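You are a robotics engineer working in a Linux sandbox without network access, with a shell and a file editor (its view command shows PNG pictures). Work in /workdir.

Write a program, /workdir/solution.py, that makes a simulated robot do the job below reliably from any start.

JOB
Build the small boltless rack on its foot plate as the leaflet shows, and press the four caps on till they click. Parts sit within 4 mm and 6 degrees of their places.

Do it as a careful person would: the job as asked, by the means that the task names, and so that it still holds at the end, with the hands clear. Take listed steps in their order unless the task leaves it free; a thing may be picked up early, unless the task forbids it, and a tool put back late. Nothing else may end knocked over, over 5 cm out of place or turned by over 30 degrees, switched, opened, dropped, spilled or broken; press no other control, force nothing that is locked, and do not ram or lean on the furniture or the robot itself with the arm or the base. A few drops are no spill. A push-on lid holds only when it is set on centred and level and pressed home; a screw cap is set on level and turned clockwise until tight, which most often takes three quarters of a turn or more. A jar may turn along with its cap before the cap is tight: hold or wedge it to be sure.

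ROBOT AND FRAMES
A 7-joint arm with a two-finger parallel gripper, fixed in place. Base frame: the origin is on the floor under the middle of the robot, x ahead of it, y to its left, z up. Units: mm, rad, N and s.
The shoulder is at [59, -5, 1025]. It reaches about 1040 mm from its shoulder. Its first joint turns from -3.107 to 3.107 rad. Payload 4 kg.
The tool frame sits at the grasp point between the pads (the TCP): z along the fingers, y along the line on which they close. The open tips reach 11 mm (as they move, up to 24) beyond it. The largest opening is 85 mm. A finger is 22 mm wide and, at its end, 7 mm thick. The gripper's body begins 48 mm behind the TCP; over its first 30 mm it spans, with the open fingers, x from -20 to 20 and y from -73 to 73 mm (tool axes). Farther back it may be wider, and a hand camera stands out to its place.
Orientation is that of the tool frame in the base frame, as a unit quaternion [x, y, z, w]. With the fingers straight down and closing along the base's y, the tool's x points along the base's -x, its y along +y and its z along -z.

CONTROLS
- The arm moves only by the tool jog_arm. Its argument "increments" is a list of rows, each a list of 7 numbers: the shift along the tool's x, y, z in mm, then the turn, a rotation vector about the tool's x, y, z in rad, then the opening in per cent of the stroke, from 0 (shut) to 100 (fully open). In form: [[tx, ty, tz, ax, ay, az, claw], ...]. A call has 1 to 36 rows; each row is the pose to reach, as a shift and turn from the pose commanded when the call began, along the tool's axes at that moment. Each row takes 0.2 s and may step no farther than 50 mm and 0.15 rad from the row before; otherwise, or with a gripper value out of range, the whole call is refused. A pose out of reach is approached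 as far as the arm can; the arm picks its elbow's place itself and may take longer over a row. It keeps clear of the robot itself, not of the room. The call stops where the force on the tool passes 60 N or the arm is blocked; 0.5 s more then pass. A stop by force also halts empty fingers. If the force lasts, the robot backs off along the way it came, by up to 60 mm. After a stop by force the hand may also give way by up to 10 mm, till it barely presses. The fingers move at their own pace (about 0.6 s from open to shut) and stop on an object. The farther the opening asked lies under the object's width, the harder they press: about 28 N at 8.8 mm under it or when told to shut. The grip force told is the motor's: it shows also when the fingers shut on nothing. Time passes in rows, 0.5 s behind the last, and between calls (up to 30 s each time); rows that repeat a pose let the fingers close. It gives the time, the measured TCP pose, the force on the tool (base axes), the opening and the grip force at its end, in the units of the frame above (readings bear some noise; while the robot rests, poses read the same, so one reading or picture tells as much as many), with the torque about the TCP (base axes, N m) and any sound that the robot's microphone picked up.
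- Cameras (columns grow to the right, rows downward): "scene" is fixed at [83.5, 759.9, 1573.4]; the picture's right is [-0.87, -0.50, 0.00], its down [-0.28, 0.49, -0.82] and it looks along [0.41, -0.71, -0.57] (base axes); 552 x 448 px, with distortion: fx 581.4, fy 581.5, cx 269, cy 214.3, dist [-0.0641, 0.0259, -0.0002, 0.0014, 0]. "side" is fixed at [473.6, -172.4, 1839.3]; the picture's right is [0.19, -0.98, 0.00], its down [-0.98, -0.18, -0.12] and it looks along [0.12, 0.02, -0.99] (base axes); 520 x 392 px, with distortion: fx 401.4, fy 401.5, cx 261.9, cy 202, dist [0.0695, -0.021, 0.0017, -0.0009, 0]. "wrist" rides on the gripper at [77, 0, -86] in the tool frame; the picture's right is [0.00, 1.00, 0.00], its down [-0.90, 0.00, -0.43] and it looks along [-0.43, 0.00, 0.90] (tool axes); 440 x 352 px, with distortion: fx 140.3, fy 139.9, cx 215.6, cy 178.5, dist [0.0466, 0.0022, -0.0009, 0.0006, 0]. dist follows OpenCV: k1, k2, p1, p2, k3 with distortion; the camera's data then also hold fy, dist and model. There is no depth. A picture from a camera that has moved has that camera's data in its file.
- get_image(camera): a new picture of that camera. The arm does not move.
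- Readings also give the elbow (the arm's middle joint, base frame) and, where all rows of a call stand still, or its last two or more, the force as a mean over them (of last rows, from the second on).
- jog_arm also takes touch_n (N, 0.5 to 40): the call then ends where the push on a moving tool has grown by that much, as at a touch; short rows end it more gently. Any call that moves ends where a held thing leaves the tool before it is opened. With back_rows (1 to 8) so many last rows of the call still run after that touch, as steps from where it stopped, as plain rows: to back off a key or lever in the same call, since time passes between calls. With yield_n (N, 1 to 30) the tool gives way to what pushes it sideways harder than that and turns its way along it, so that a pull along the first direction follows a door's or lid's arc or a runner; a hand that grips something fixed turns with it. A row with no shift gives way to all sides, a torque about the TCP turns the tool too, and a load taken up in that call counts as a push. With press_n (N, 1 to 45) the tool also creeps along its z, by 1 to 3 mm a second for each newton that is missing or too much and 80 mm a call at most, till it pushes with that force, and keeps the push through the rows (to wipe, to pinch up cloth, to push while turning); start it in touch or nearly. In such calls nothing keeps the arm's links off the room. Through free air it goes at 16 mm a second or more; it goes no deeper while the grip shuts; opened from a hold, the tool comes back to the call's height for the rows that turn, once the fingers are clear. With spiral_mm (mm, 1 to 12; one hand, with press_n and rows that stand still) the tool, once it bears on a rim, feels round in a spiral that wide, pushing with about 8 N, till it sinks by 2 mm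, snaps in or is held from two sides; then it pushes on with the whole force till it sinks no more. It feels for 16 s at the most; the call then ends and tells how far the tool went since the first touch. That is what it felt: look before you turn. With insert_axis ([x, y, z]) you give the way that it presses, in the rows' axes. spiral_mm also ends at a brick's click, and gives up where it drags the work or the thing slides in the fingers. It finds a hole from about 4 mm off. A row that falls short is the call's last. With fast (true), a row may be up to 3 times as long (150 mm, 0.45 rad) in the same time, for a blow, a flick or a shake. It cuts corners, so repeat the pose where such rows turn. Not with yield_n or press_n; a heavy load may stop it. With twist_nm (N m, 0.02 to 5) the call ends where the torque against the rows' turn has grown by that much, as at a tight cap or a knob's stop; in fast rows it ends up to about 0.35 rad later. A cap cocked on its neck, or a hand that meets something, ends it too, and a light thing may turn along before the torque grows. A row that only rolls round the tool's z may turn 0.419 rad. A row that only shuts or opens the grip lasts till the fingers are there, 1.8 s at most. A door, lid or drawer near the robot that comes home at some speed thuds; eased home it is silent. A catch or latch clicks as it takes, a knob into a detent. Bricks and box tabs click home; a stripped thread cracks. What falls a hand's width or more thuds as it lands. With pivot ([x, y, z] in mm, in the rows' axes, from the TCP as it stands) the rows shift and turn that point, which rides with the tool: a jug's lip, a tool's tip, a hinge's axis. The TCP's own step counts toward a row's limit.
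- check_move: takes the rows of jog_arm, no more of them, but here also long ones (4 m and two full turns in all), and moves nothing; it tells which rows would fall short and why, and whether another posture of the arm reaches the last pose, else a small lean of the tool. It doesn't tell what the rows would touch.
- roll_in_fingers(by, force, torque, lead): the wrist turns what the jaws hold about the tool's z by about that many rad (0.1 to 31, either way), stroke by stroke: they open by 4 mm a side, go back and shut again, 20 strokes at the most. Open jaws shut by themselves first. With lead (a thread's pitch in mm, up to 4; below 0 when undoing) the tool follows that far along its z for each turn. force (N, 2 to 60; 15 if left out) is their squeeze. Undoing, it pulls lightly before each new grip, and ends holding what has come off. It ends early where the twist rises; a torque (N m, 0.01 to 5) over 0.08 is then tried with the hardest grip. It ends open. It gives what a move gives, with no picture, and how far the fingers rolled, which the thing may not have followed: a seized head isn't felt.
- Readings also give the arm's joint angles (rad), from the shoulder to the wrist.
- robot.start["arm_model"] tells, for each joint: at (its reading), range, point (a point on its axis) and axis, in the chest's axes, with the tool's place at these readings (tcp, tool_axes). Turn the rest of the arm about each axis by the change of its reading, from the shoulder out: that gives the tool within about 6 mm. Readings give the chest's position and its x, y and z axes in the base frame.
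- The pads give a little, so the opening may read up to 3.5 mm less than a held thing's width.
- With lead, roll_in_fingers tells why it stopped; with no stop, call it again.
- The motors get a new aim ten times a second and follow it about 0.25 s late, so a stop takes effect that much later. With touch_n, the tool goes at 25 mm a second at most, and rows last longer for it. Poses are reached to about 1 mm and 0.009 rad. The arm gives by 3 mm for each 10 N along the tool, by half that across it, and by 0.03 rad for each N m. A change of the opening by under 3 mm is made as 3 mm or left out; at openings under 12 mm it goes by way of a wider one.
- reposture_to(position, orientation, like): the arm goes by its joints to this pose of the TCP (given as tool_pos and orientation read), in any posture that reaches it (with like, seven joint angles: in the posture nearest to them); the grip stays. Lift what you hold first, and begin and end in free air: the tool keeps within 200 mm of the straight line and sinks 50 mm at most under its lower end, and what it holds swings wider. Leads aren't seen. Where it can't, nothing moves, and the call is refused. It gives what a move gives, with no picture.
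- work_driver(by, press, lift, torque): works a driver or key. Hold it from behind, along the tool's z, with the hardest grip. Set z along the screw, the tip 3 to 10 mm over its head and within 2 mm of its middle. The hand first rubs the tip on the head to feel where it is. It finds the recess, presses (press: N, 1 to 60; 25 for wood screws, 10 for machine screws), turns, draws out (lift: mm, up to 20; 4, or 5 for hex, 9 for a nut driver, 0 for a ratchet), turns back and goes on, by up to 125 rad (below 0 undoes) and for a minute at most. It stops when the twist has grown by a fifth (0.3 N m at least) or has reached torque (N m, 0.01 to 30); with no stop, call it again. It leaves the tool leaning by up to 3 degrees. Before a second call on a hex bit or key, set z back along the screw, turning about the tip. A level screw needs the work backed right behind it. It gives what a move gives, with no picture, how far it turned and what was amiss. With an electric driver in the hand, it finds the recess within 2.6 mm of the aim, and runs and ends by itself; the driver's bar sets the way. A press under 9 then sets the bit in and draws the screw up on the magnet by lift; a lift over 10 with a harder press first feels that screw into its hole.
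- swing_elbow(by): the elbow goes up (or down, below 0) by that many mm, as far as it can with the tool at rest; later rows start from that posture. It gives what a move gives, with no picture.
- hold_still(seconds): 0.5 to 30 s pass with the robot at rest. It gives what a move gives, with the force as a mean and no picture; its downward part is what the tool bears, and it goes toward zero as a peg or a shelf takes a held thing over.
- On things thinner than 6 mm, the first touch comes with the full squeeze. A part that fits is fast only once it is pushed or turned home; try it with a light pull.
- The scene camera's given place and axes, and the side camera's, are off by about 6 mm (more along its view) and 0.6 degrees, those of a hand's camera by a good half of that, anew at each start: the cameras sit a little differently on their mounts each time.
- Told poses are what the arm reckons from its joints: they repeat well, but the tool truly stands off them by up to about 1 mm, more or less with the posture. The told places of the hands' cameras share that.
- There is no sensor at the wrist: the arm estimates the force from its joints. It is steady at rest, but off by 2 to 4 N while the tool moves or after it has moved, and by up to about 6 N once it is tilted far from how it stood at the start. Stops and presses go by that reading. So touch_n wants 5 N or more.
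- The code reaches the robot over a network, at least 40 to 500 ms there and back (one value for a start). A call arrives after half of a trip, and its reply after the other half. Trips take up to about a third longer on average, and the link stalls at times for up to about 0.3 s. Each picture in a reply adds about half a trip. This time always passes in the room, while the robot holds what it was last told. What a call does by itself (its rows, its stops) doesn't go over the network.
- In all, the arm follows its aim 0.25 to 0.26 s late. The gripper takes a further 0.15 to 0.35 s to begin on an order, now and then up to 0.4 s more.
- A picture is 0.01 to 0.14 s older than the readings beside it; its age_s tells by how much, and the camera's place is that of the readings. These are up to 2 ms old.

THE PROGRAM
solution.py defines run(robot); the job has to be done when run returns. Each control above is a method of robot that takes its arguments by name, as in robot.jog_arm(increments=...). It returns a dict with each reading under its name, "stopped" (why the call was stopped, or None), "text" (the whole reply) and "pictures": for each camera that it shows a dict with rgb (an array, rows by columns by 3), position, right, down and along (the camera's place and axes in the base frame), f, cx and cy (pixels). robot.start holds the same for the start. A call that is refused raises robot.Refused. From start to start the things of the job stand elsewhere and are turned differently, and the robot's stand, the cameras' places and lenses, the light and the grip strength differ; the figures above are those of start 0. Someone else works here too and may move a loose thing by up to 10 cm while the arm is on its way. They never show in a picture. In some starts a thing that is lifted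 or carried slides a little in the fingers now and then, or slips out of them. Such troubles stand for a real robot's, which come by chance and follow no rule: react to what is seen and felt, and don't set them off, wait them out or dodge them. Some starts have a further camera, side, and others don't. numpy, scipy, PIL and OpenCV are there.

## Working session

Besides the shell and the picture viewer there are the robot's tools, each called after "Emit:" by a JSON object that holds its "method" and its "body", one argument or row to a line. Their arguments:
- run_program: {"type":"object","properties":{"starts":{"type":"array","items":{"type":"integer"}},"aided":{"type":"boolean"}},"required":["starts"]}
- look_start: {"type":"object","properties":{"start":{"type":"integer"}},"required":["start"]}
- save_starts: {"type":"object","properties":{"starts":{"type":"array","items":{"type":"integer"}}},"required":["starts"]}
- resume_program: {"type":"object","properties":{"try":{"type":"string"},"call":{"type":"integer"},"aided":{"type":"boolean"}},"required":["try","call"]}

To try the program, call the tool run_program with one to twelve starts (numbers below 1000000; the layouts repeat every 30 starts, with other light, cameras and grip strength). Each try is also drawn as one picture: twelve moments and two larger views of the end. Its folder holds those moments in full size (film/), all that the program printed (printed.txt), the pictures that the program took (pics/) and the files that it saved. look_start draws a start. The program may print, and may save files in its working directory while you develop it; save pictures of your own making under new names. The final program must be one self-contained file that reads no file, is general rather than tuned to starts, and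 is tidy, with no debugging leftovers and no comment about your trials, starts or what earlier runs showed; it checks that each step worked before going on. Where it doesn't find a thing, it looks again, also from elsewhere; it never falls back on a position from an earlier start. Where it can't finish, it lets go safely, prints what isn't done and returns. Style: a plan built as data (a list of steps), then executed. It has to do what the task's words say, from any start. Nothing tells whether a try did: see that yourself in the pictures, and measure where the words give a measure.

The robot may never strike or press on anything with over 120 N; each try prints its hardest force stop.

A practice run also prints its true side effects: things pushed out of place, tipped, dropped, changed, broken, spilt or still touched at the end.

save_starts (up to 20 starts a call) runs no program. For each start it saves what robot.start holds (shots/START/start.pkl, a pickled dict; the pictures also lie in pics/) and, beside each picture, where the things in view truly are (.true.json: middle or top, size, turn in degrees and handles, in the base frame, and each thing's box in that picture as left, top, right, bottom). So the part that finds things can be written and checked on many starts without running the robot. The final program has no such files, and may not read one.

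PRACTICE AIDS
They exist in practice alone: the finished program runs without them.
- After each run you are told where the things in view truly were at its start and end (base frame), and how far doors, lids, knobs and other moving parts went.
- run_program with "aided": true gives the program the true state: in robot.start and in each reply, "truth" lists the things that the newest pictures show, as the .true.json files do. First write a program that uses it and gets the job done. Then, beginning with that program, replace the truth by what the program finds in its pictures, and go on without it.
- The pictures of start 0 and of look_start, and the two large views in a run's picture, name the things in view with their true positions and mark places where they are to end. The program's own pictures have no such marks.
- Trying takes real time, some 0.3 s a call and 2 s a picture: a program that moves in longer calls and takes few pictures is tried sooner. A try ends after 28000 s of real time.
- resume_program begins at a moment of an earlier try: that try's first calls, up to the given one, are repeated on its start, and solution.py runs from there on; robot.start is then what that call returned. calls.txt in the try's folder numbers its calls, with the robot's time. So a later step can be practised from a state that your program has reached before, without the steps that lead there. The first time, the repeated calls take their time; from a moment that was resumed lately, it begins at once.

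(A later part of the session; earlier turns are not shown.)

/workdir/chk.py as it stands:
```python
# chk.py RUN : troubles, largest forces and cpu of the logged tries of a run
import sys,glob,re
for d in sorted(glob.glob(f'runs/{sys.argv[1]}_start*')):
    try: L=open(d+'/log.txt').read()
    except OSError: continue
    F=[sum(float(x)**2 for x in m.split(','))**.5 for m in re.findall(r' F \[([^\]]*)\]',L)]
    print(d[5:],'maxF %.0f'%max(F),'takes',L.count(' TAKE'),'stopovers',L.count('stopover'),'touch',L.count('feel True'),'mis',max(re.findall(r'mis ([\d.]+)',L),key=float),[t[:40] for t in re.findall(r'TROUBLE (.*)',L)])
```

Emit:
{"method": "run_program", "body": {
  "starts": [246,161,245,253,254,255,256,257,258,259,260,261]
}}

```text
start 246: the program ran to its end; ended at 880 s after 305 calls; force stops 0; side effects: none; picture: runs/044_start246/film.png
truly, at the start (base frame, mm): rack foot plate middle [683.0, -100.0, 761.0], turned -90.0 degrees; rack post middle [674.0, 76.0, 820.0], turned -27.0 degrees; rack post middle [567.0, -93.0, 820.0], turned 71.0 degrees; rack post middle [700.0, 300.0, 820.0], turned -96.0 degrees; rack post middle [660.0, 158.0, 820.0], turned 153.0 degrees; rack beam middle [616.0, -442.0, 752.0], turned -89.0 degrees; rack beam middle [580.0, -429.0, 752.0], turned 87.0 degrees; rack deck middle [770.0, -425.0, 758.0], turned -131.0 degrees; post cap middle [575.0, 203.0, 748.0], turned -175.0 degrees; post cap middle [584.0, 145.0, 748.0], turned 18.0 degrees; post cap middle [525.0, -15.0, 748.0], turned -142.0 degrees; post cap middle [821.0, -180.0, 748.0], turned 136.0 degrees
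truly, at the end (base frame, mm): rack foot plate middle [683.0, -100.0, 761.0], turned -90.0 degrees; rack post middle [623.0, 20.0, 832.0], turned -90.0 degrees; rack post middle [743.0, -220.0, 832.0], turned 90.0 degrees; rack post middle [743.0, 20.0, 832.0], turned -90.0 degrees; rack post middle [623.0, -220.0, 832.0], turned 90.0 degrees; rack beam middle [743.0, -100.0, 863.0], turned -90.0 degrees; rack beam middle [624.0, -100.0, 863.0], turned 90.0 degrees; rack deck middle [684.0, -101.0, 885.0], turned -90.0 degrees; post cap middle [743.0, 19.0, 908.0], turned 90.0 degrees; post cap middle [623.0, -220.0, 909.0], turned 0.0 degrees; post cap middle [623.0, 20.0, 908.0], turned -90.0 degrees; post cap middle [743.0, -220.0, 908.0], turned -180.0 degrees
The rack is built and its four caps have clicked home.

start 161: the program ran to its end; ended at 1612 s after 669 calls; force stops 0; side effects: none; picture: runs/044_start161/film.png
truly, at the start (base frame, mm): rack foot plate middle [700.0, -184.0, 761.0], turned 83.0 degrees; rack post middle [793.0, 107.0, 836.0], turned -77.0 degrees; rack post middle [520.0, -37.0, 820.0], turned 99.0 degrees; rack post middle [626.0, -5.0, 756.0], turned -123.0 degrees; rack post middle [571.0, 156.0, 820.0], turned 142.0 degrees; rack beam middle [474.0, -558.0, 752.0], turned -86.0 degrees; rack beam middle [513.0, -510.0, 752.0], turned -92.0 degrees; rack deck middle [670.0, -522.0, 758.0], turned 20.0 degrees; post cap middle [486.0, -133.0, 748.0], turned 113.0 degrees; post cap middle [553.0, 33.0, 748.0], turned -173.0 degrees; post cap middle [857.0, 127.0, 748.0], turned 132.0 degrees; post cap middle [544.0, -157.0, 748.0], turned 24.0 degrees; post holder middle [740.0, 113.0, 760.0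], turned -108.0 degrees
truly, at the end (base frame, mm): rack foot plate middle [700.0, -184.0, 761.0], turned 83.0 degrees; rack post middle [745.0, -311.0, 832.0], turned -97.0 degrees; rack post middle [626.0, -296.0, 832.0], turned 83.0 degrees; rack post middle [655.0, -58.0, 832.0], turned 83.0 degrees; rack post middle [775.0, -73.0, 832.0], turned 83.0 degrees; rack beam middle [641.0, -178.0, 863.0], turned -97.0 degrees; rack beam middle [759.0, -192.0, 863.0], turned -97.0 degrees; rack deck middle [701.0, -185.0, 885.0], turned 83.0 degrees; post cap middle [626.0, -296.0, 908.0], turned 174.0 degrees; post cap middle [745.0, -311.0, 908.0], turned -97.0 degrees; post cap middle [655.0, -59.0, 908.0], turned 83.0 degrees; post cap middle [775.0, -74.0, 908.0], turned 83.0 degrees
stand post 2: the post would not go in
lay the deck on: the part fell out of the fingers
set cap 4 on: the cap does not sit at its place
set cap 4 on: the cap would not go in
The rack is built and its four caps have clicked home.

start 245: the program ran to its end; ended at 1878 s after 644 calls; force stops 0; side effects: none; picture: runs/044_start245/film.png
truly, at the start (base frame, mm): rack foot plate middle [470.0, -101.0, 761.0], turned -90.0 degrees; rack post middle [591.0, 1.0, 820.0], turned -61.0 degrees; rack post middle [579.0, 219.0, 820.0], turned -150.0 degrees; rack post middle [790.0, 7.0, 750.0], turned -16.0 degrees; rack post middle [594.0, 135.0, 820.0], turned -176.0 degrees; rack beam middle [507.0, -399.0, 752.0], turned -88.0 degrees; rack beam middle [425.0, -434.0, 752.0], turned -93.0 degrees; rack deck middle [620.0, -420.0, 758.0], turned -89.0 degrees; post cap middle [489.0, 364.0, 748.0], turned 32.0 degrees; post cap middle [674.0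, -26.0, 748.0], turned 62.0 degrees; post cap middle [720.0, -96.0, 748.0], turned -42.0 degrees; post cap middle [825.0, 116.0, 748.0], turned -43.0 degrees; post holder middle [673.0, 180.0, 760.0], turned -90.0 degrees
truly, at the end (base frame, mm): rack foot plate middle [470.0, -101.0, 761.0], turned -90.0 degrees; rack post middle [530.0, -221.0, 832.0], turned -90.0 degrees; rack post middle [410.0, -221.0, 832.0], turned -90.0 degrees; rack post middle [410.0, 18.0, 832.0], turned 90.0 degrees; rack post middle [530.0, 18.0, 832.0], turned 90.0 degrees; rack beam middle [530.0, -101.0, 863.0], turned -90.0 degrees; rack beam middle [410.0, -102.0, 863.0], turned -90.0 degrees; rack deck middle [470.0, -102.0, 885.0], turned -90.0 degrees; post cap middle [530.0, -221.0, 908.0], turned 0.0 degrees; post cap middle [530.0, 18.0, 909.0], turned 90.0 degrees; post cap middle [411.0, -221.0, 909.0], turned 0.0 degrees; post cap middle [410.0, 17.0, 909.0], turned 89.0 degrees
stand post 2: the part fell out of the fingers
stand post 4: the part fell out of the fingers
stand post 4: the part fell out of the fingers
stand post 4: the post does not sit at its place
hook in beam 1: the part fell out of the fingers
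hook in beam 2: the beam is not where it was
lay the deck on: the part fell out of the fingers
The rack is built and its four caps have clicked home.

start 253: the program ran to its end; ended at 1371 s after 446 calls; force stops 0; side effects: none; picture: runs/044_start253/film.png
truly, at the start (base frame, mm): rack foot plate middle [621.0, -87.0, 761.0], turned -81.0 degrees; rack post middle [463.0, 127.0, 820.0], turned -133.0 degrees; rack post middle [590.0, 251.0, 750.0], turned 103.0 degrees; rack post middle [519.0, 332.0, 820.0], turned -161.0 degrees; rack post middle [763.0, 164.0, 820.0], turned -179.0 degrees; rack beam middle [534.0, -420.0, 752.0], turned -103.0 degrees; rack beam middle [467.0, -321.0, 752.0], turned -89.0 degrees; rack deck middle [670.0, -390.0, 758.0], turned -101.0 degrees; post cap middle [808.0, 159.0, 748.0], turned 133.0 degrees; post cap middle [697.0, 297.0, 748.0], turned -85.0 degrees; post cap middle [578.0, 201.0, 748.0], turned 115.0 degrees; post cap middle [459.0, -145.0, 748.0], turned 174.0 degrees; post holder middle [673.0, 179.0, 760.0], turned -90.0 degrees
truly, at the end (base frame, mm): rack foot plate middle [621.0, -87.0, 761.0], turned -81.0 degrees; rack post middle [543.0, 22.0, 832.0], turned 99.0 degrees; rack post middle [581.0, -215.0, 832.0], turned -81.0 degrees; rack post middle [699.0, -196.0, 832.0], turned 99.0 degrees; rack post middle [662.0, 40.0, 832.0], turned 100.0 degrees; rack beam middle [562.0, -97.0, 863.0], turned -81.0 degrees; rack beam middle [681.0, -78.0, 863.0], turned -81.0 degrees; rack deck middle [622.0, -88.0, 885.0], turned -81.0 degrees; post cap middle [543.0, 22.0, 908.0], turned 9.0 degrees; post cap middle [699.0, -196.0, 908.0], turned -82.0 degrees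; post cap middle [662.0, 40.0, 909.0], turned 100.0 degrees; post cap middle [580.0, -214.0, 908.0], turned -81.0 degrees
stand post 1: the part fell out of the fingers
stand post 4: the part fell out of the fingers
The rack is built and its four caps have clicked home.

start 254: the program ran to its end; ended at 757 s after 291 calls; force stops 0; side effects: none; picture: runs/044_start254/film.png
truly, at the start (base frame, mm): rack foot plate middle [629.0, -117.0, 761.0], turned 1.0 degrees; rack post middle [466.0, 228.0, 820.0], turned 35.0 degrees; rack post middle [534.0, 314.0, 820.0], turned -4.0 degrees; rack post middle [477.0, 50.0, 820.0], turned -139.0 degrees; rack post middle [562.0, 16.0, 820.0], turned -67.0 degrees; rack beam middle [495.0, -383.0, 752.0], turned 88.0 degrees; rack beam middle [409.0, -540.0, 752.0], turned 93.0 degrees; rack deck middle [717.0, -470.0, 758.0], turned 150.0 degrees; post cap middle [418.0, 42.0, 748.0], turned -55.0 degrees; post cap middle [691.0, 36.0, 748.0], turned -2.0 degrees; post cap middle [532.0, 23.0, 748.0], turned -89.0 degrees; post cap middle [801.0, 206.0, 748.0], turned 68.0 degrees
truly, at the end (base frame, mm): rack foot plate middle [629.0, -117.0, 761.0], turned 1.0 degrees; rack post middle [508.0, -59.0, 832.0], turned 1.0 degrees; rack post middle [750.0, -175.0, 832.0], turned 1.0 degrees; rack post middle [511.0, -180.0, 832.0], turned -179.0 degrees; rack post middle [748.0, -55.0, 832.0], turned 1.0 degrees; rack beam middle [628.0, -58.0, 863.0], turned -179.0 degrees; rack beam middle [631.0, -178.0, 863.0], turned -179.0 degrees; rack deck middle [629.0, -118.0, 885.0], turned -179.0 degrees; post cap middle [508.0, -59.0, 908.0], turned -90.0 degrees; post cap middle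 [750.0, -175.0, 908.0], turned 2.0 degrees; post cap middle [512.0, -180.0, 909.0], turned -89.0 degrees; post cap middle [747.0, -55.0, 908.0], turned 91.0 degrees; post holder middle [674.0, 129.0, 760.0], turned -90.0 degrees
The rack is built and its four caps have clicked home.

start 255: the program ran to its end; ended at 868 s after 343 calls; force stops 0; side effects: none; picture: runs/044_start255/film.png
truly, at the start (base frame, mm): rack foot plate middle [655.0, -141.0, 761.0], turned -98.0 degrees; rack post middle [609.0, 68.0, 820.0], turned 117.0 degrees; rack post middle [805.0, -133.0, 820.0], turned -82.0 degrees; rack post middle [666.0, 220.0, 820.0], turned -37.0 degrees; rack post middle [509.0, -80.0, 820.0], turned 98.0 degrees; rack beam middle [474.0, -325.0, 752.0], turned -88.0 degrees; rack beam middle [524.0, -446.0, 752.0], turned -91.0 degrees; rack deck middle [706.0, -454.0, 758.0], turned -129.0 degrees; post cap middle [552.0, 60.0, 748.0], turned 36.0 degrees; post cap middle [547.0, 140.0, 748.0], turned -55.0 degrees; post cap middle [821.0, -19.0, 748.0], turned -111.0 degrees; post cap middle [572.0, 192.0, 748.0], turned 11.0 degrees; post holder middle [723.0, 130.0, 760.0], turned -90.0 degrees
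truly, at the end (base frame, mm): rack foot plate middle [655.0, -141.0, 761.0], turned -98.0 degrees; rack post middle [699.0, -268.0, 832.0], turned 82.0 degrees; rack post middle [611.0, -15.0, 832.0], turned -98.0 degrees; rack post middle [580.0, -252.0, 832.0], turned 82.0 degrees; rack post middle [730.0, -30.0, 832.0], turned 82.0 degrees; rack beam middle [596.0, -133.0, 863.0], turned -98.0 degrees; rack beam middle [715.0, -149.0, 863.0], turned -98.0 degrees; rack deck middle [656.0, -141.0, 885.0], turned -98.0 degrees; post cap middle [611.0, -15.0, 908.0], turned -7.0 degrees; post cap middle [580.0, -251.0, 908.0], turned -97.0 degrees; post cap middle [730.0, -30.0, 908.0], turned -97.0 degrees; post cap middle [699.0, -267.0, 908.0], turned -98.0 degrees
stand post 3: the post is not where it was
The rack is built and its four caps have clicked home.

start 256: the program ran to its end; ended at 1146 s after 411 calls; force stops 0; side effects: none; picture: runs/044_start256/film.png
truly, at the start (base frame, mm): rack foot plate middle [649.0, -96.0, 761.0], turned 164.0 degrees; rack post middle [487.0, 202.0, 820.0], turned 4.0 degrees; rack post middle [850.0, 176.0, 820.0], turned -11.0 degrees; rack post middle [637.0, 348.0, 820.0], turned 84.0 degrees; rack post middle [694.0, 202.0, 836.0], turned -28.0 degrees; rack beam middle [521.0, -379.0, 752.0], turned -96.0 degrees; rack beam middle [473.0, -399.0, 752.0], turned -94.0 degrees; rack deck middle [674.0, -528.0, 758.0], turned 109.0 degrees; post cap middle [519.0, 246.0, 748.0], turned 80.0 degrees; post cap middle [568.0, 386.0, 748.0], turned -122.0 degrees; post cap middle [711.0, 323.0, 748.0], turned 60.0 degrees; post cap middle [500.0, 140.0, 748.0], turned 71.0 degrees
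truly, at the end (base frame, mm): rack foot plate middle [649.0, -96.0, 761.0], turned 164.0 degrees; rack post middle [551.0, -6.0, 832.0], turned -16.0 degrees; rack post middle [517.0, -121.0, 832.0], turned 164.0 degrees; rack post middle [747.0, -187.0, 832.0], turned -16.0 degrees; rack post middle [781.0, -72.0, 832.0], turned -16.0 degrees; rack beam middle [632.0, -154.0, 863.0], turned -16.0 degrees; rack beam middle [666.0, -39.0, 863.0], turned -16.0 degrees; rack deck middle [649.0, -96.0, 885.0], turned 164.0 degrees; post cap middle [552.0, -6.0, 908.0], turned 74.0 degrees; post cap middle [747.0, -187.0, 908.0], turned 164.0 degrees; post cap middle [781.0, -72.0, 908.0], turned -16.0 degrees; post cap middle [518.0, -121.0, 909.0], turned 74.0 degrees
stand post 2: the post would not go in
The rack is built and its four caps have clicked home.

start 257: the program ran to its end; ended at 911 s after 326 calls; force stops 0; side effects: none; picture: runs/044_start257/film.png
truly, at the start (base frame, mm): rack foot plate middle [628.0, -135.0, 761.0], turned -179.0 degrees; rack post middle [476.0, 9.0, 820.0], turned -99.0 degrees; rack post middle [765.0, 35.0, 750.0], turned 16.0 degrees; rack post middle [685.0, -15.0, 756.0], turned -28.0 degrees; rack post middle [577.0, 273.0, 820.0], turned 2.0 degrees; rack beam middle [637.0, -290.0, 752.0], turned -169.0 degrees; rack beam middle [470.0, -368.0, 752.0], turned 108.0 degrees; rack deck middle [682.0, -519.0, 758.0], turned 70.0 degrees; post cap middle [498.0, 259.0, 748.0], turned -67.0 degrees; post cap middle [433.0, -22.0, 748.0], turned 6.0 degrees; post cap middle [463.0, 112.0, 748.0], turned -54.0 degrees; post cap middle [781.0, 181.0, 748.0], turned 52.0 degrees
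truly, at the end (base frame, mm): rack foot plate middle [628.0, -135.0, 761.0], turned -179.0 degrees; rack post middle [747.0, -74.0, 832.0], turned 1.0 degrees; rack post middle [509.0, -196.0, 832.0], turned -179.0 degrees; rack post middle [508.0, -76.0, 832.0], turned -179.0 degrees; rack post middle [748.0, -194.0, 832.0], turned 1.0 degrees; rack beam middle [628.0, -76.0, 863.0], turned -180.0 degrees; rack beam middle [629.0, -196.0, 863.0], turned -179.0 degrees; rack deck middle [628.0, -135.0, 885.0], turned 1.0 degrees; post cap middle [748.0, -194.0, 909.0], turned -179.0 degrees; post cap middle [508.0, -76.0, 908.0], turned -90.0 degrees; post cap middle [510.0, -196.0, 908.0], turned -89.0 degrees; post cap middle [747.0, -74.0, 908.0], turned 1.0 degrees; post holder middle [588.0, 114.0, 760.0], turned -114.0 degrees
The rack is built and its four caps have clicked home.

start 258: the program ran to its end; ended at 869 s after 320 calls; force stops 0; side effects: none; picture: runs/044_start258/film.png
truly, at the start (base frame, mm): rack foot plate middle [543.0, -145.0, 761.0], turned -156.0 degrees; rack post middle [408.0, 269.0, 820.0], turned -82.0 degrees; rack post middle [494.0, -4.0, 750.0], turned 89.0 degrees; rack post middle [688.0, 59.0, 820.0], turned 179.0 degrees; rack post middle [385.0, 162.0, 820.0], turned -159.0 degrees; rack beam middle [471.0, -430.0, 752.0], turned 86.0 degrees; rack beam middle [375.0, -420.0, 752.0], turned -88.0 degrees; rack deck middle [631.0, -512.0, 758.0], turned 130.0 degrees; post cap middle [502.0, 299.0, 748.0], turned 92.0 degrees; post cap middle [394.0, 35.0, 748.0], turned -118.0 degrees; post cap middle [574.0, 255.0, 748.0], turned 33.0 degrees; post cap middle [753.0, 216.0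, 748.0], turned 82.0 degrees
truly, at the end (base frame, mm): rack foot plate middle [543.0, -145.0, 761.0], turned -156.0 degrees; rack post middle [677.0, -151.0, 832.0], turned -156.0 degrees; rack post middle [409.0, -138.0, 832.0], turned -156.0 degrees; rack post middle [629.0, -41.0, 832.0], turned 24.0 degrees; rack post middle [458.0, -248.0, 832.0], turned 24.0 degrees; rack beam middle [519.0, -89.0, 863.0], turned -156.0 degrees; rack beam middle [568.0, -199.0, 863.0], turned 24.0 degrees; rack deck middle [544.0, -143.0, 885.0], turned -156.0 degrees; post cap middle [629.0, -41.0, 909.0], turned 114.0 degrees; post cap middle [410.0, -138.0, 909.0], turned 114.0 degrees; post cap middle [677.0, -151.0, 909.0], turned 23.0 degrees; post cap middle [459.0, -247.0, 908.0], turned 23.0 degrees; post holder middle [605.0, 84.0, 760.0], turned -85.0 degrees
The rack is built and its four caps have clicked home.

start 259: the program ran to its end; ended at 1495 s after 512 calls; force stops 0; side effects: none; picture: runs/044_start259/film.png
truly, at the start (base frame, mm): rack foot plate middle [557.0, -261.0, 761.0], turned -170.0 degrees; rack post middle [612.0, 227.0, 820.0], turned -81.0 degrees; rack post middle [686.0, -57.0, 820.0], turned -10.0 degrees; rack post middle [482.0, 178.0, 820.0], turned 128.0 degrees; rack post middle [546.0, -14.0, 820.0], turned 158.0 degrees; rack beam middle [373.0, -265.0, 752.0], turned 88.0 degrees; rack beam middle [430.0, -554.0, 752.0], turned -85.0 degrees; rack deck middle [608.0, -525.0, 758.0], turned -20.0 degrees; post cap middle [398.0, 110.0, 748.0], turned 91.0 degrees; post cap middle [453.0, 62.0, 748.0], turned 93.0 degrees; post cap middle [623.0, -43.0, 748.0], turned 41.0 degrees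; post cap middle [425.0, 249.0, 748.0], turned -152.0 degrees; post holder middle [623.0, 80.0, 760.0], turned -90.0 degrees
truly, at the end (base frame, mm): rack foot plate middle [557.0, -261.0, 761.0], turned -170.0 degrees; rack post middle [686.0, -300.0, 832.0], turned 10.0 degrees; rack post middle [430.0, -221.0, 832.0], turned 10.0 degrees; rack post middle [666.0, -182.0, 832.0], turned 10.0 degrees; rack post middle [450.0, -340.0, 832.0], turned 10.0 degrees; rack beam middle [548.0, -202.0, 863.0], turned -171.0 degrees; rack beam middle [568.0, -319.0, 863.0], turned 10.0 degrees; rack deck middle [558.0, -261.0, 885.0], turned 9.0 degrees; post cap middle [430.0, -221.0, 908.0], turned 100.0 degrees; post cap middle [666.0, -182.0, 908.0], turned -170.0 degrees; post cap middle [686.0, -300.0, 908.0], turned 10.0 degrees; post cap middle [451.0, -340.0, 908.0], turned 100.0 degrees
stand post 1: the part fell out of the fingers
stand post 4: the part fell out of the fingers
stand post 4: the part fell out of the fingers
set cap 3 on: the cap is not where it was
The rack is built and its four caps have clicked home.

start 260: the program ran to its end; ended at 813 s after 296 calls; force stops 0; side effects: none; picture: runs/044_start260/film.png
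truly, at the start (base frame, mm): rack foot plate middle [540.0, -204.0, 761.0], turned -10.0 degrees; rack post middle [368.0, 76.0, 820.0], turned -16.0 degrees; rack post middle [571.0, -21.0, 820.0], turned -13.0 degrees; rack post middle [500.0, 280.0, 820.0], turned 13.0 degrees; rack post middle [714.0, 168.0, 820.0], turned 26.0 degrees; rack beam middle [484.0, -471.0, 752.0], turned -90.0 degrees; rack beam middle [377.0, -520.0, 752.0], turned -72.0 degrees; rack deck middle [618.0, -440.0, 758.0], turned -89.0 degrees; post cap middle [506.0, 185.0, 748.0], turned 33.0 degrees; post cap middle [753.0, 269.0, 748.0], turned -33.0 degrees; post cap middle [441.0, 242.0, 748.0], turned -37.0 degrees; post cap middle [464.0, 25.0, 748.0], turned 94.0 degrees
truly, at the end (base frame, mm): rack foot plate middle [540.0, -204.0, 761.0], turned -10.0 degrees; rack post middle [412.0, -242.0, 832.0], turned 170.0 degrees; rack post middle [668.0, -166.0, 832.0], turned 170.0 degrees; rack post middle [647.0, -284.0, 832.0], turned 170.0 degrees; rack post middle [432.0, -124.0, 832.0], turned 170.0 degrees; rack beam middle [551.0, -144.0, 863.0], turned -10.0 degrees; rack beam middle [530.0, -262.0, 863.0], turned -10.0 degrees; rack deck middle [541.0, -202.0, 885.0], turned 170.0 degrees; post cap middle [647.0, -284.0, 908.0], turned -10.0 degrees; post cap middle [432.0, -124.0, 908.0], turned 171.0 degrees; post cap middle [412.0, -242.0, 908.0], turned -100.0 degrees; post cap middle [668.0, -166.0, 908.0], turned -10.0 degrees; post holder middle [623.0, 130.0, 760.0], turned -90.0 degrees
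The rack is built and its four caps have clicked home.

start 261: the program ran to its end; ended at 1316 s after 454 calls; force stops 0; side effects: none; picture: runs/044_start261/film.png
truly, at the start (base frame, mm): rack foot plate middle [613.0, -94.0, 761.0], turned 94.0 degrees; rack post middle [426.0, 23.0, 820.0], turned 178.0 degrees; rack post middle [563.0, 336.0, 820.0], turned -59.0 degrees; rack post middle [492.0, 355.0, 820.0], turned -161.0 degrees; rack post middle [623.0, 371.0, 820.0], turned 122.0 degrees; rack beam middle [524.0, -391.0, 752.0], turned 85.0 degrees; rack beam middle [390.0, -263.0, 752.0], turned -78.0 degrees; rack deck middle [711.0, -408.0, 758.0], turned 1.0 degrees; post cap middle [419.0, 317.0, 748.0], turned 53.0 degrees; post cap middle [381.0, 110.0, 748.0], turned 24.0 degrees; post cap middle [805.0, 189.0, 748.0], turned -2.0 degrees; post cap middle [379.0, -66.0, 748.0], turned 50.0 degrees; post holder middle [623.0, 230.0, 760.0], turned -90.0 degrees
truly, at the end (base frame, mm): rack foot plate middle [613.0, -94.0, 761.0], turned 94.0 degrees; rack post middle [546.0, 22.0, 832.0], turned -86.0 degrees; rack post middle [681.0, -210.0, 832.0], turned -86.0 degrees; rack post middle [665.0, 29.0, 832.0], turned 94.0 degrees; rack post middle [561.0, -217.0, 832.0], turned 94.0 degrees; rack beam middle [673.0, -90.0, 863.0], turned 94.0 degrees; rack beam middle [554.0, -98.0, 863.0], turned -86.0 degrees; rack deck middle [615.0, -94.0, 885.0], turned 94.0 degrees; post cap middle [681.0, -210.0, 908.0], turned 5.0 degrees; post cap middle [665.0, 28.0, 908.0], turned -86.0 degrees; post cap middle [546.0, 21.0, 909.0], turned -86.0 degrees; post cap middle [561.0, -217.0, 908.0], turned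 94.0 degrees
stand post 3: the part fell out of the fingers
stand post 4: the part fell out of the fingers
hook in beam 2: the part fell out of the fingers
The rack is built and its four caps have clicked home.
```

```bash
cd /workdir && python chk.py 044 | cut -c1-90; show(){ L=runs/044_start$1/log.txt; n=$(grep -n "TROUBLE $2" $L | head -1 | cut -d: -f1); head -$n $L | grep -E "TAKE|confirm|held|rack|feel|INSPECT|TROUBLE|heard" | tail -$3 | sed 's/  */ /g' | cut -c1-190; echo; }; show 256 "the post would" 32 | awk 'NR<=12 || NR>26'; show 245 "the post does not" 12; show 245 "the beam is not" 3; show 161 "the cap does not" 10
```

```text
044_start161 maxF 35 takes 17 stopovers 2 touch 52 mis 1.0 ['the post would not go in', 't
044_start245 maxF 34 takes 19 stopovers 3 touch 19 mis 1.7 ['the part fell out of the fing
044_start246 maxF 34 takes 12 stopovers 1 touch 11 mis 2.1 []
044_start253 maxF 35 takes 16 stopovers 3 touch 14 mis 1.8 ['the part fell out of the fing
044_start254 maxF 35 takes 11 stopovers 0 touch 11 mis 1.7 []
044_start255 maxF 35 takes 13 stopovers 1 touch 10 mis 2.6 ['the post is not where it was'
044_start256 maxF 35 takes 12 stopovers 0 touch 30 mis 1.8 ['the post would not go in']
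044_start257 maxF 34 takes 12 stopovers 1 touch 13 mis 1.3 []
044_start258 maxF 35 takes 12 stopovers 1 touch 14 mis 1.6 []
044_start259 maxF 35 takes 15 stopovers 0 touch 15 mis 3.5 ['the part fell out of the fing
044_start260 maxF 36 takes 11 stopovers 0 touch 13 mis 2.1 []
044_start261 maxF 36 takes 15 stopovers 1 touch 12 mis 1.8 ['the part fell out of the fing
 224.8 rack foot [0.2, -0.0] q0.83/50
 227.7 held post pre - fit [-0.1, -0.1, -0.0] [-0.1, 0.1, 0.0] [ 0.58 0.53 72.24 0. 0.5 ] post -
 227.7 rack foot [-0.0, 0.1] q0.75/70
 231.7 feel True left [0.2, 0.3, 32.6] [0.1, -0.0, -0.2]
 233.6 held post pre - fit [-0.0, 0.0, -0.0] [0.1, 0.0, -0.0] [ 0.55 0.55 72.26 0. 0.44] post -
 233.6 rack foot [-0.1, -0.1] q0.83/70
 237.2 feel True left [0.2, 0.2, 32.3] [0.1, 0.0, -0.2]
 241.3 feel True left [-0.9, -0.3, 32.4] [0.1, 0.0, -0.2]
 247.2 feel True left [-0.5, 0.2, 32.3] [0.1, 0.0, 0.3]
 249.1 held post pre - fit [0.3, -0.1, -0.0] [-0.0, -0.0, -0.0] [ 0.56 0.55 72.36 0. 0.43] post -
 249.1 rack foot [-0.3, 0.2] q0.81/70
 254.5 feel True left [0.2, 0.0, 32.4] [0.1, -0.0, -0.2]
 311.5 feel True left [0.5, 0.1, 32.4] [-0.3, -0.1, -0.1]
 317.5 feel True left [-0.2, -0.3, 32.4] [0.0, 0.2, -0.1]
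 323.4 feel True left [0.4, 0.6, 32.3] [-0.3, -0.2, 0.3]
 329.4 feel True left [0.1, -0.3, 32.4] [0.4, -0.1, -0.2]
 335.4 feel True left [0.1, -0.0, 32.1] [-0.2, -0.1, -0.0]
 337.3 TROUBLE the post would not go in

 626.9 confirm post [0.3, -0.1, -0.0] [-0.0, -0.0, -0.1] [ 0.74 0.95 233.11 0.01 0.6 ] -
 629.8 feel False left [-0.2, 0.5, -0.4] [0.2, -0.0, 0.2]
 644.0 .210 jog 18 [492.7, 489.2, 841.0] F [0.5, 1.2, -0.7] w 0.0 q3 -0.3 stopped in row 9: the held thing left the tool; the commanded pose is now the measured one
 644.0 TROUBLE the part fell out of the fingers
 761.1 TAKE [502. 473. 750.] contact [ 0. 0. 136.] close 0 lean 56/34 roll 0.00 open 42.0 final
 779.2 confirm post [-0.2, 0.1, -0.0] [0.0, 0.0, 0.1] [ 0.65 0.95 220.77 0.03 0.47] -
 782.1 feel False left [-0.1, 0.1, -0.6] [-0.0, 0.0, -0.2]
 800.0 held post pre - fit [0.1, 0.5, -0.0] [0.1, 0.2, 0.0] [ 0.89 0.65 50.01 0. 0.84] post -
 800.0 rack foot [0.0, -0.4] q0.70/89
 807.5 feel True left [0.0, -0.4, 4.9] [-0.1, -0.0, -0.3]
 822.8 rack foot [0.2, -0.1] q0.69/238 ; post [-0.3, -0.1] q0.28/131
 822.8 TROUBLE the post does not sit at its place

1162.4 feel False left [-0.6, -0.6, -0.5] [0.0, -0.0, -0.1]
1168.7 TAKE [660. 440. 849.] contact [ 0. 0. 12.] close 1 lean 56/34 roll 0.00 open 34.0 final
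1182.4 TROUBLE the beam is not where it was

 975.1 feel False left [-0.1, 0.1, -0.6] [-0.1, -0.2, -0.1]
 985.0 held cap pre - fit [0.0, 0.1, -6.7] [-0.0, 0.0, -0.0] [ 0.55 0.65 34. 0.12 0.41] post -
 985.0 rack foot [0.1, -0.9] q0.76/91 ; post [-0.1, -1.0] q0.80/88
 986.6 held cap pre - fit [-0.0, 0.0, -0.0] [0.0, 0.0, 0.0] [ 0.41 0.56 34. 0.14 0.43] post -
 986.6 rack foot [-0.2, 0.0] q0.75/91 ; post [-0.2, 0.1] q0.85/93
 989.3 feel True left [0.5, -0.0, 9.6] [-0.1, -0.2, 0.2]
 991.0 feel True left [0.6, -0.0, 9.6] [0.0, -0.3, 0.2]
 991.0 held cap pre - fit [0.0, 0.1, -0.0] [0.0, 0.0, 0.0] [ 0.47 0.7 34. 0.07 0.43] post -
1006.3 rack foot [-0.2, -0.2] q0.85/66 ; cap [-0.4, -0.4] q0.01/114 ; post [-0.1, -0.4] q0.62/61
1006.3 TROUBLE the cap does not sit at its place
```

```bash
cd /workdir && ls && cat build.sh && wc -l src/*.py && cat debug_tail.py
```

```text
build.sh
chk.py
debug_tail.py
dev.py
dev_old.py
dropper.py
e1.py
ed.py
eheld.py
exp.json
exp_drop.py
explib.py
k.py
lg.sh
log.txt
m0.png
m1.png
m2.png
m3.png
m4.png
mkheld.py
mont.py
near.py
pics
resid.py
runs
scramble.py
shots
solution.py
solution_final_036.py
solution_final_043.py
src
src_011
src_013
src_020
src_022
src_026
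src_029
src_030
src_033
src_035
src_043
start0
sv.sh
t1.py
t10.py
t11.py
t12.py
t13.py
t14.py
t15.py
t16.py
t17.py
t18.py
t19.py
t2.py
t20.py
t21.py
t22.py
t23.py
t24.py
t25.py
t26.py
t27.py
t28.py
t29.py
t3.py
t4.py
t40.py
t41.py
t42.py
t43.py
t44.py
t45.py
t46.py
t5.py
t6.py
t7.py
t8.py
t9.py
t9o.py
tdet.py
tdet2.py
tdrop.py
theld.py
tplan.py
tr.py
tsim.py
v1.png
v2.png
view.py
view2.py
#!/bin/bash
cd /workdir
if [ "$1" = final ]; then cat src/*.py > solution.py; else cat src/*.py debug_tail.py $1 > solution.py; fi
python -c "import solution" && echo built
   135 src/a_geometry.py
   147 src/b_parts.py
   291 src/c_view.py
   305 src/d_find.py
   415 src/e_plan.py
    96 src/f_arm.py
   652 src/g_build.py
  2041 total


# ================================================================ development logging
import pickle, time, traceback
_LOG=open('log.txt','w'); _SHOTS=[]; _ST={'t':0,'truth':None,'b':None,'n':0}
np.set_printoptions(precision=2,suppress=True,linewidth=200)
def _log(*a): print('%6.1f'%_ST['t'],*a,file=_LOG,flush=True)
def _snap(b): return [(p.shape.name,p.T.copy(),p is b.held) for p in b.parts]
def _d(A,B):
    return '%s %s'%(np.round(B[:3,3]-A[:3,3],1).tolist(),np.round(np.degrees(rotvec(B[:3,:3]@A[:3,:3].T)),1).tolist())
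class _Robot:
    def __init__(s,r): s.r=r; s.start=r.start; s.Refused=r.Refused
    def __getattr__(s,k):
        def f(**a):
            _ST['n']+=1
            try: r=getattr(s.r,k)(**a)
            except s.Refused as e: _log('REFUSED',k,str(e)[:200]); raise
            _ST['t']=r.get('time',_ST['t'])
            if k=='get_image': _ST['truth']=r.get('truth')
            else:
                extra=[l for l in r['text'].split('\n') if not l.startswith(('time','tool_pos','orientation','wrist_','width','grip_force','joint','elbow','chest','truth'))]
                o={x:y for x,y in a.items() if x not in('increments','position','orientation','like')}
                _log('   .%d'%_ST['n'],k[:3],len(a.get('increments',[])),o or '',r['tool_pos'],'F',r['wrist_force'],'w',r['width'],'q3 %.1f'%r['joint angles'][2],' | '.join(extra)[:260])
            return r
        return f
def _wrap(cls,name,after=None,before=None):
    old=getattr(cls,name)
    def f(self,*a,**k):
        c=before(self,*a,**k) if before else None
        r=old(self,*a,**k)
        if after: after(self,r,c,*a,**k)
        return r
    setattr(cls,name,f)
def _pic(arm,r,c):
    b=_ST['b']; _SHOTS.append(1)
    pickle.dump(dict(shot=r,parts=_snap(b),error=b.camera and b.camera.error,tint=b.camera and b.camera.tint,in_hand=b.in_hand,contact=b.grasp and b.grasp.contact,truth=_ST['truth'],t=_ST['t'],call=_ST['n']),open('s%03d.pkl'%(len(_SHOTS)-1),'wb'))
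    _log('  PIC',len(_SHOTS)-1)
_wrap(Arm,'picture',_pic)
_wrap(Builder,'__init__',lambda b,r,c,robot:_ST.update(b=b))
def _sv(b,r,c,*a,**k):
    _log('SURVEY cpu %.0f'%(time.process_time()-c),'cam',b.camera.error[:3,3],np.degrees(rotvec(b.camera.error[:3,:3])),' '.join('%s%s'%(p.shape.name[:4],np.round(p.centre).astype(int).tolist())+('t%d'%np.degrees(np.arccos(min(1,p.T[2,2]))) if p.T[2,2]<.999 and p.shape is not LEAFLET else '') for p in b.parts).replace(', ',','))
    pickle.dump(dict(parts=_snap(b),error=b.camera.error,table=b.camera.table),open('survey%03d.pkl'%len(_SHOTS),'wb'))
_wrap(Builder,'survey',_sv,lambda b,*a,**k:time.process_time())
_wrap(Builder,'put',None,lambda b,s,p:b.at(s,p) or _log('PUT',s.name,p))
_wrap(Builder,'press',None,lambda b,s,p:p in b.pressed or _log('PRESS',p))
def _lean(T): return np.degrees(np.arccos(np.clip(-T[2,2],-1,1)))
_wrap(Builder,'take',None,lambda b,m:_log(' TAKE',np.round(m.part.centre),'contact',m.contact,'close',np.abs(m.G[:3,1]).argmax(),'lean %.0f/%.0f'%(_lean(m.part.T@m.G),_lean(m.goal@m.G)),'roll %.2f'%gap(m.roll,np.eye(4))[1],'open',m.opening,'final' if m.final else 'stopover %s'%np.round(m.goal[:3,3])))
_NM={'post':'rack post','beam':'rack beam','deck':'rack deck','cap':'post cap','foot plate':'rack foot plate'}
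def _tr(shape,T):
    c=apply(T,shape.middle); L=[x for x in _ST['truth'] or [] if x['name']==_NM.get(shape.name)]
    if not L: return '-'
    x=min(L,key=lambda x:np.linalg.norm(c-x['centre'])); per=90 if shape is CAP else 180
    return 'T%s t%d/%.0f y%.0f'%(np.round(x['centre']-c,1).tolist(),x['tilt'],np.degrees(np.arccos(np.clip(T[2,2],-1,1))),(x['yaw']-np.degrees(math.atan2(T[1,0],T[0,0]))+per/2)%per-per/2)
_wrap(Builder,'confirm',lambda b,r,c,p,v:_log('  confirm',p.shape.name,_d(c,p.T),np.array(agreement(p,[v],b.parts)),_tr(p.shape,p.T)),lambda b,p,v:p.T)
_wrap(Builder,'see_held',lambda b,r,c,v:_log('  held',b.held.shape.name,'pre',_tr(b.held.shape,c),'fit',_d(c,b.held.T),np.array(agreement(b.held,[v],b.parts)),'post',_tr(b.held.shape,b.held.T)),lambda b,v:v.tool@b.in_hand)
_wrap(Builder,'see_rack',lambda b,r,c,vs,ps:_log('  rack',' ; '.join(p.shape.name[:4]+' %s'%np.round(p.T[:2,3]-T[:2,3],1).tolist()+' q%.2f/%d'%agreement(p,vs,b.parts)[:3:2] for p,T in c)),lambda b,vs,ps:[(p,p.T) for p in dict.fromkeys(b.all(PLATE)+list(ps))])
_wrap(Builder,'inspect',lambda b,r,c,p,pl:_log('  INSPECT',p.shape.name,'mis %.1f'%misplacement(p,b.nominal(p.shape,pl)),_tr(p.shape,p.T)))
_wrap(Builder,'recover',None,lambda b:_log('RECOVER',b.held and b.held.shape.name,b.arm.opening))
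_feel=Arm.feel
def _f(arm,T,*a,**k):
    r=_feel(arm,T,*a,**k); _log('  feel',r,'left',_d(T,arm.tool)); return r
Arm.feel=_f
_oi=Trouble.__init__
Trouble.__init__=lambda s,*a:(_log('TROUBLE',*a),Exception.__init__(s,*a))[1]
_run=run
def run(robot):
    try: _run(_Robot(robot))
    except BaseException: _log(traceback.format_exc()); print(traceback.format_exc()[-600:])
    _log('END')
    if _ST['b']: pickle.dump(_snap(_ST['b']),open('end.pkl','wb'))
_orient=orient
def orient(part,views,scenery):
    T=part.T; _orient(part,views,scenery)
    if part.shape is CAP and (_ST['b'].surveys or part.T[2,2]<.9): _log('  orient cap',np.round(part.centre),'up %.1f'%part.T[2,2],'flipped' if gap(T,part.T)[1]>1 else '','%.1f/%.1f'%(blackness(part,views,scenery),blackness(Part(CAP,overturned(CAP,part.T)),views,scenery)))
```

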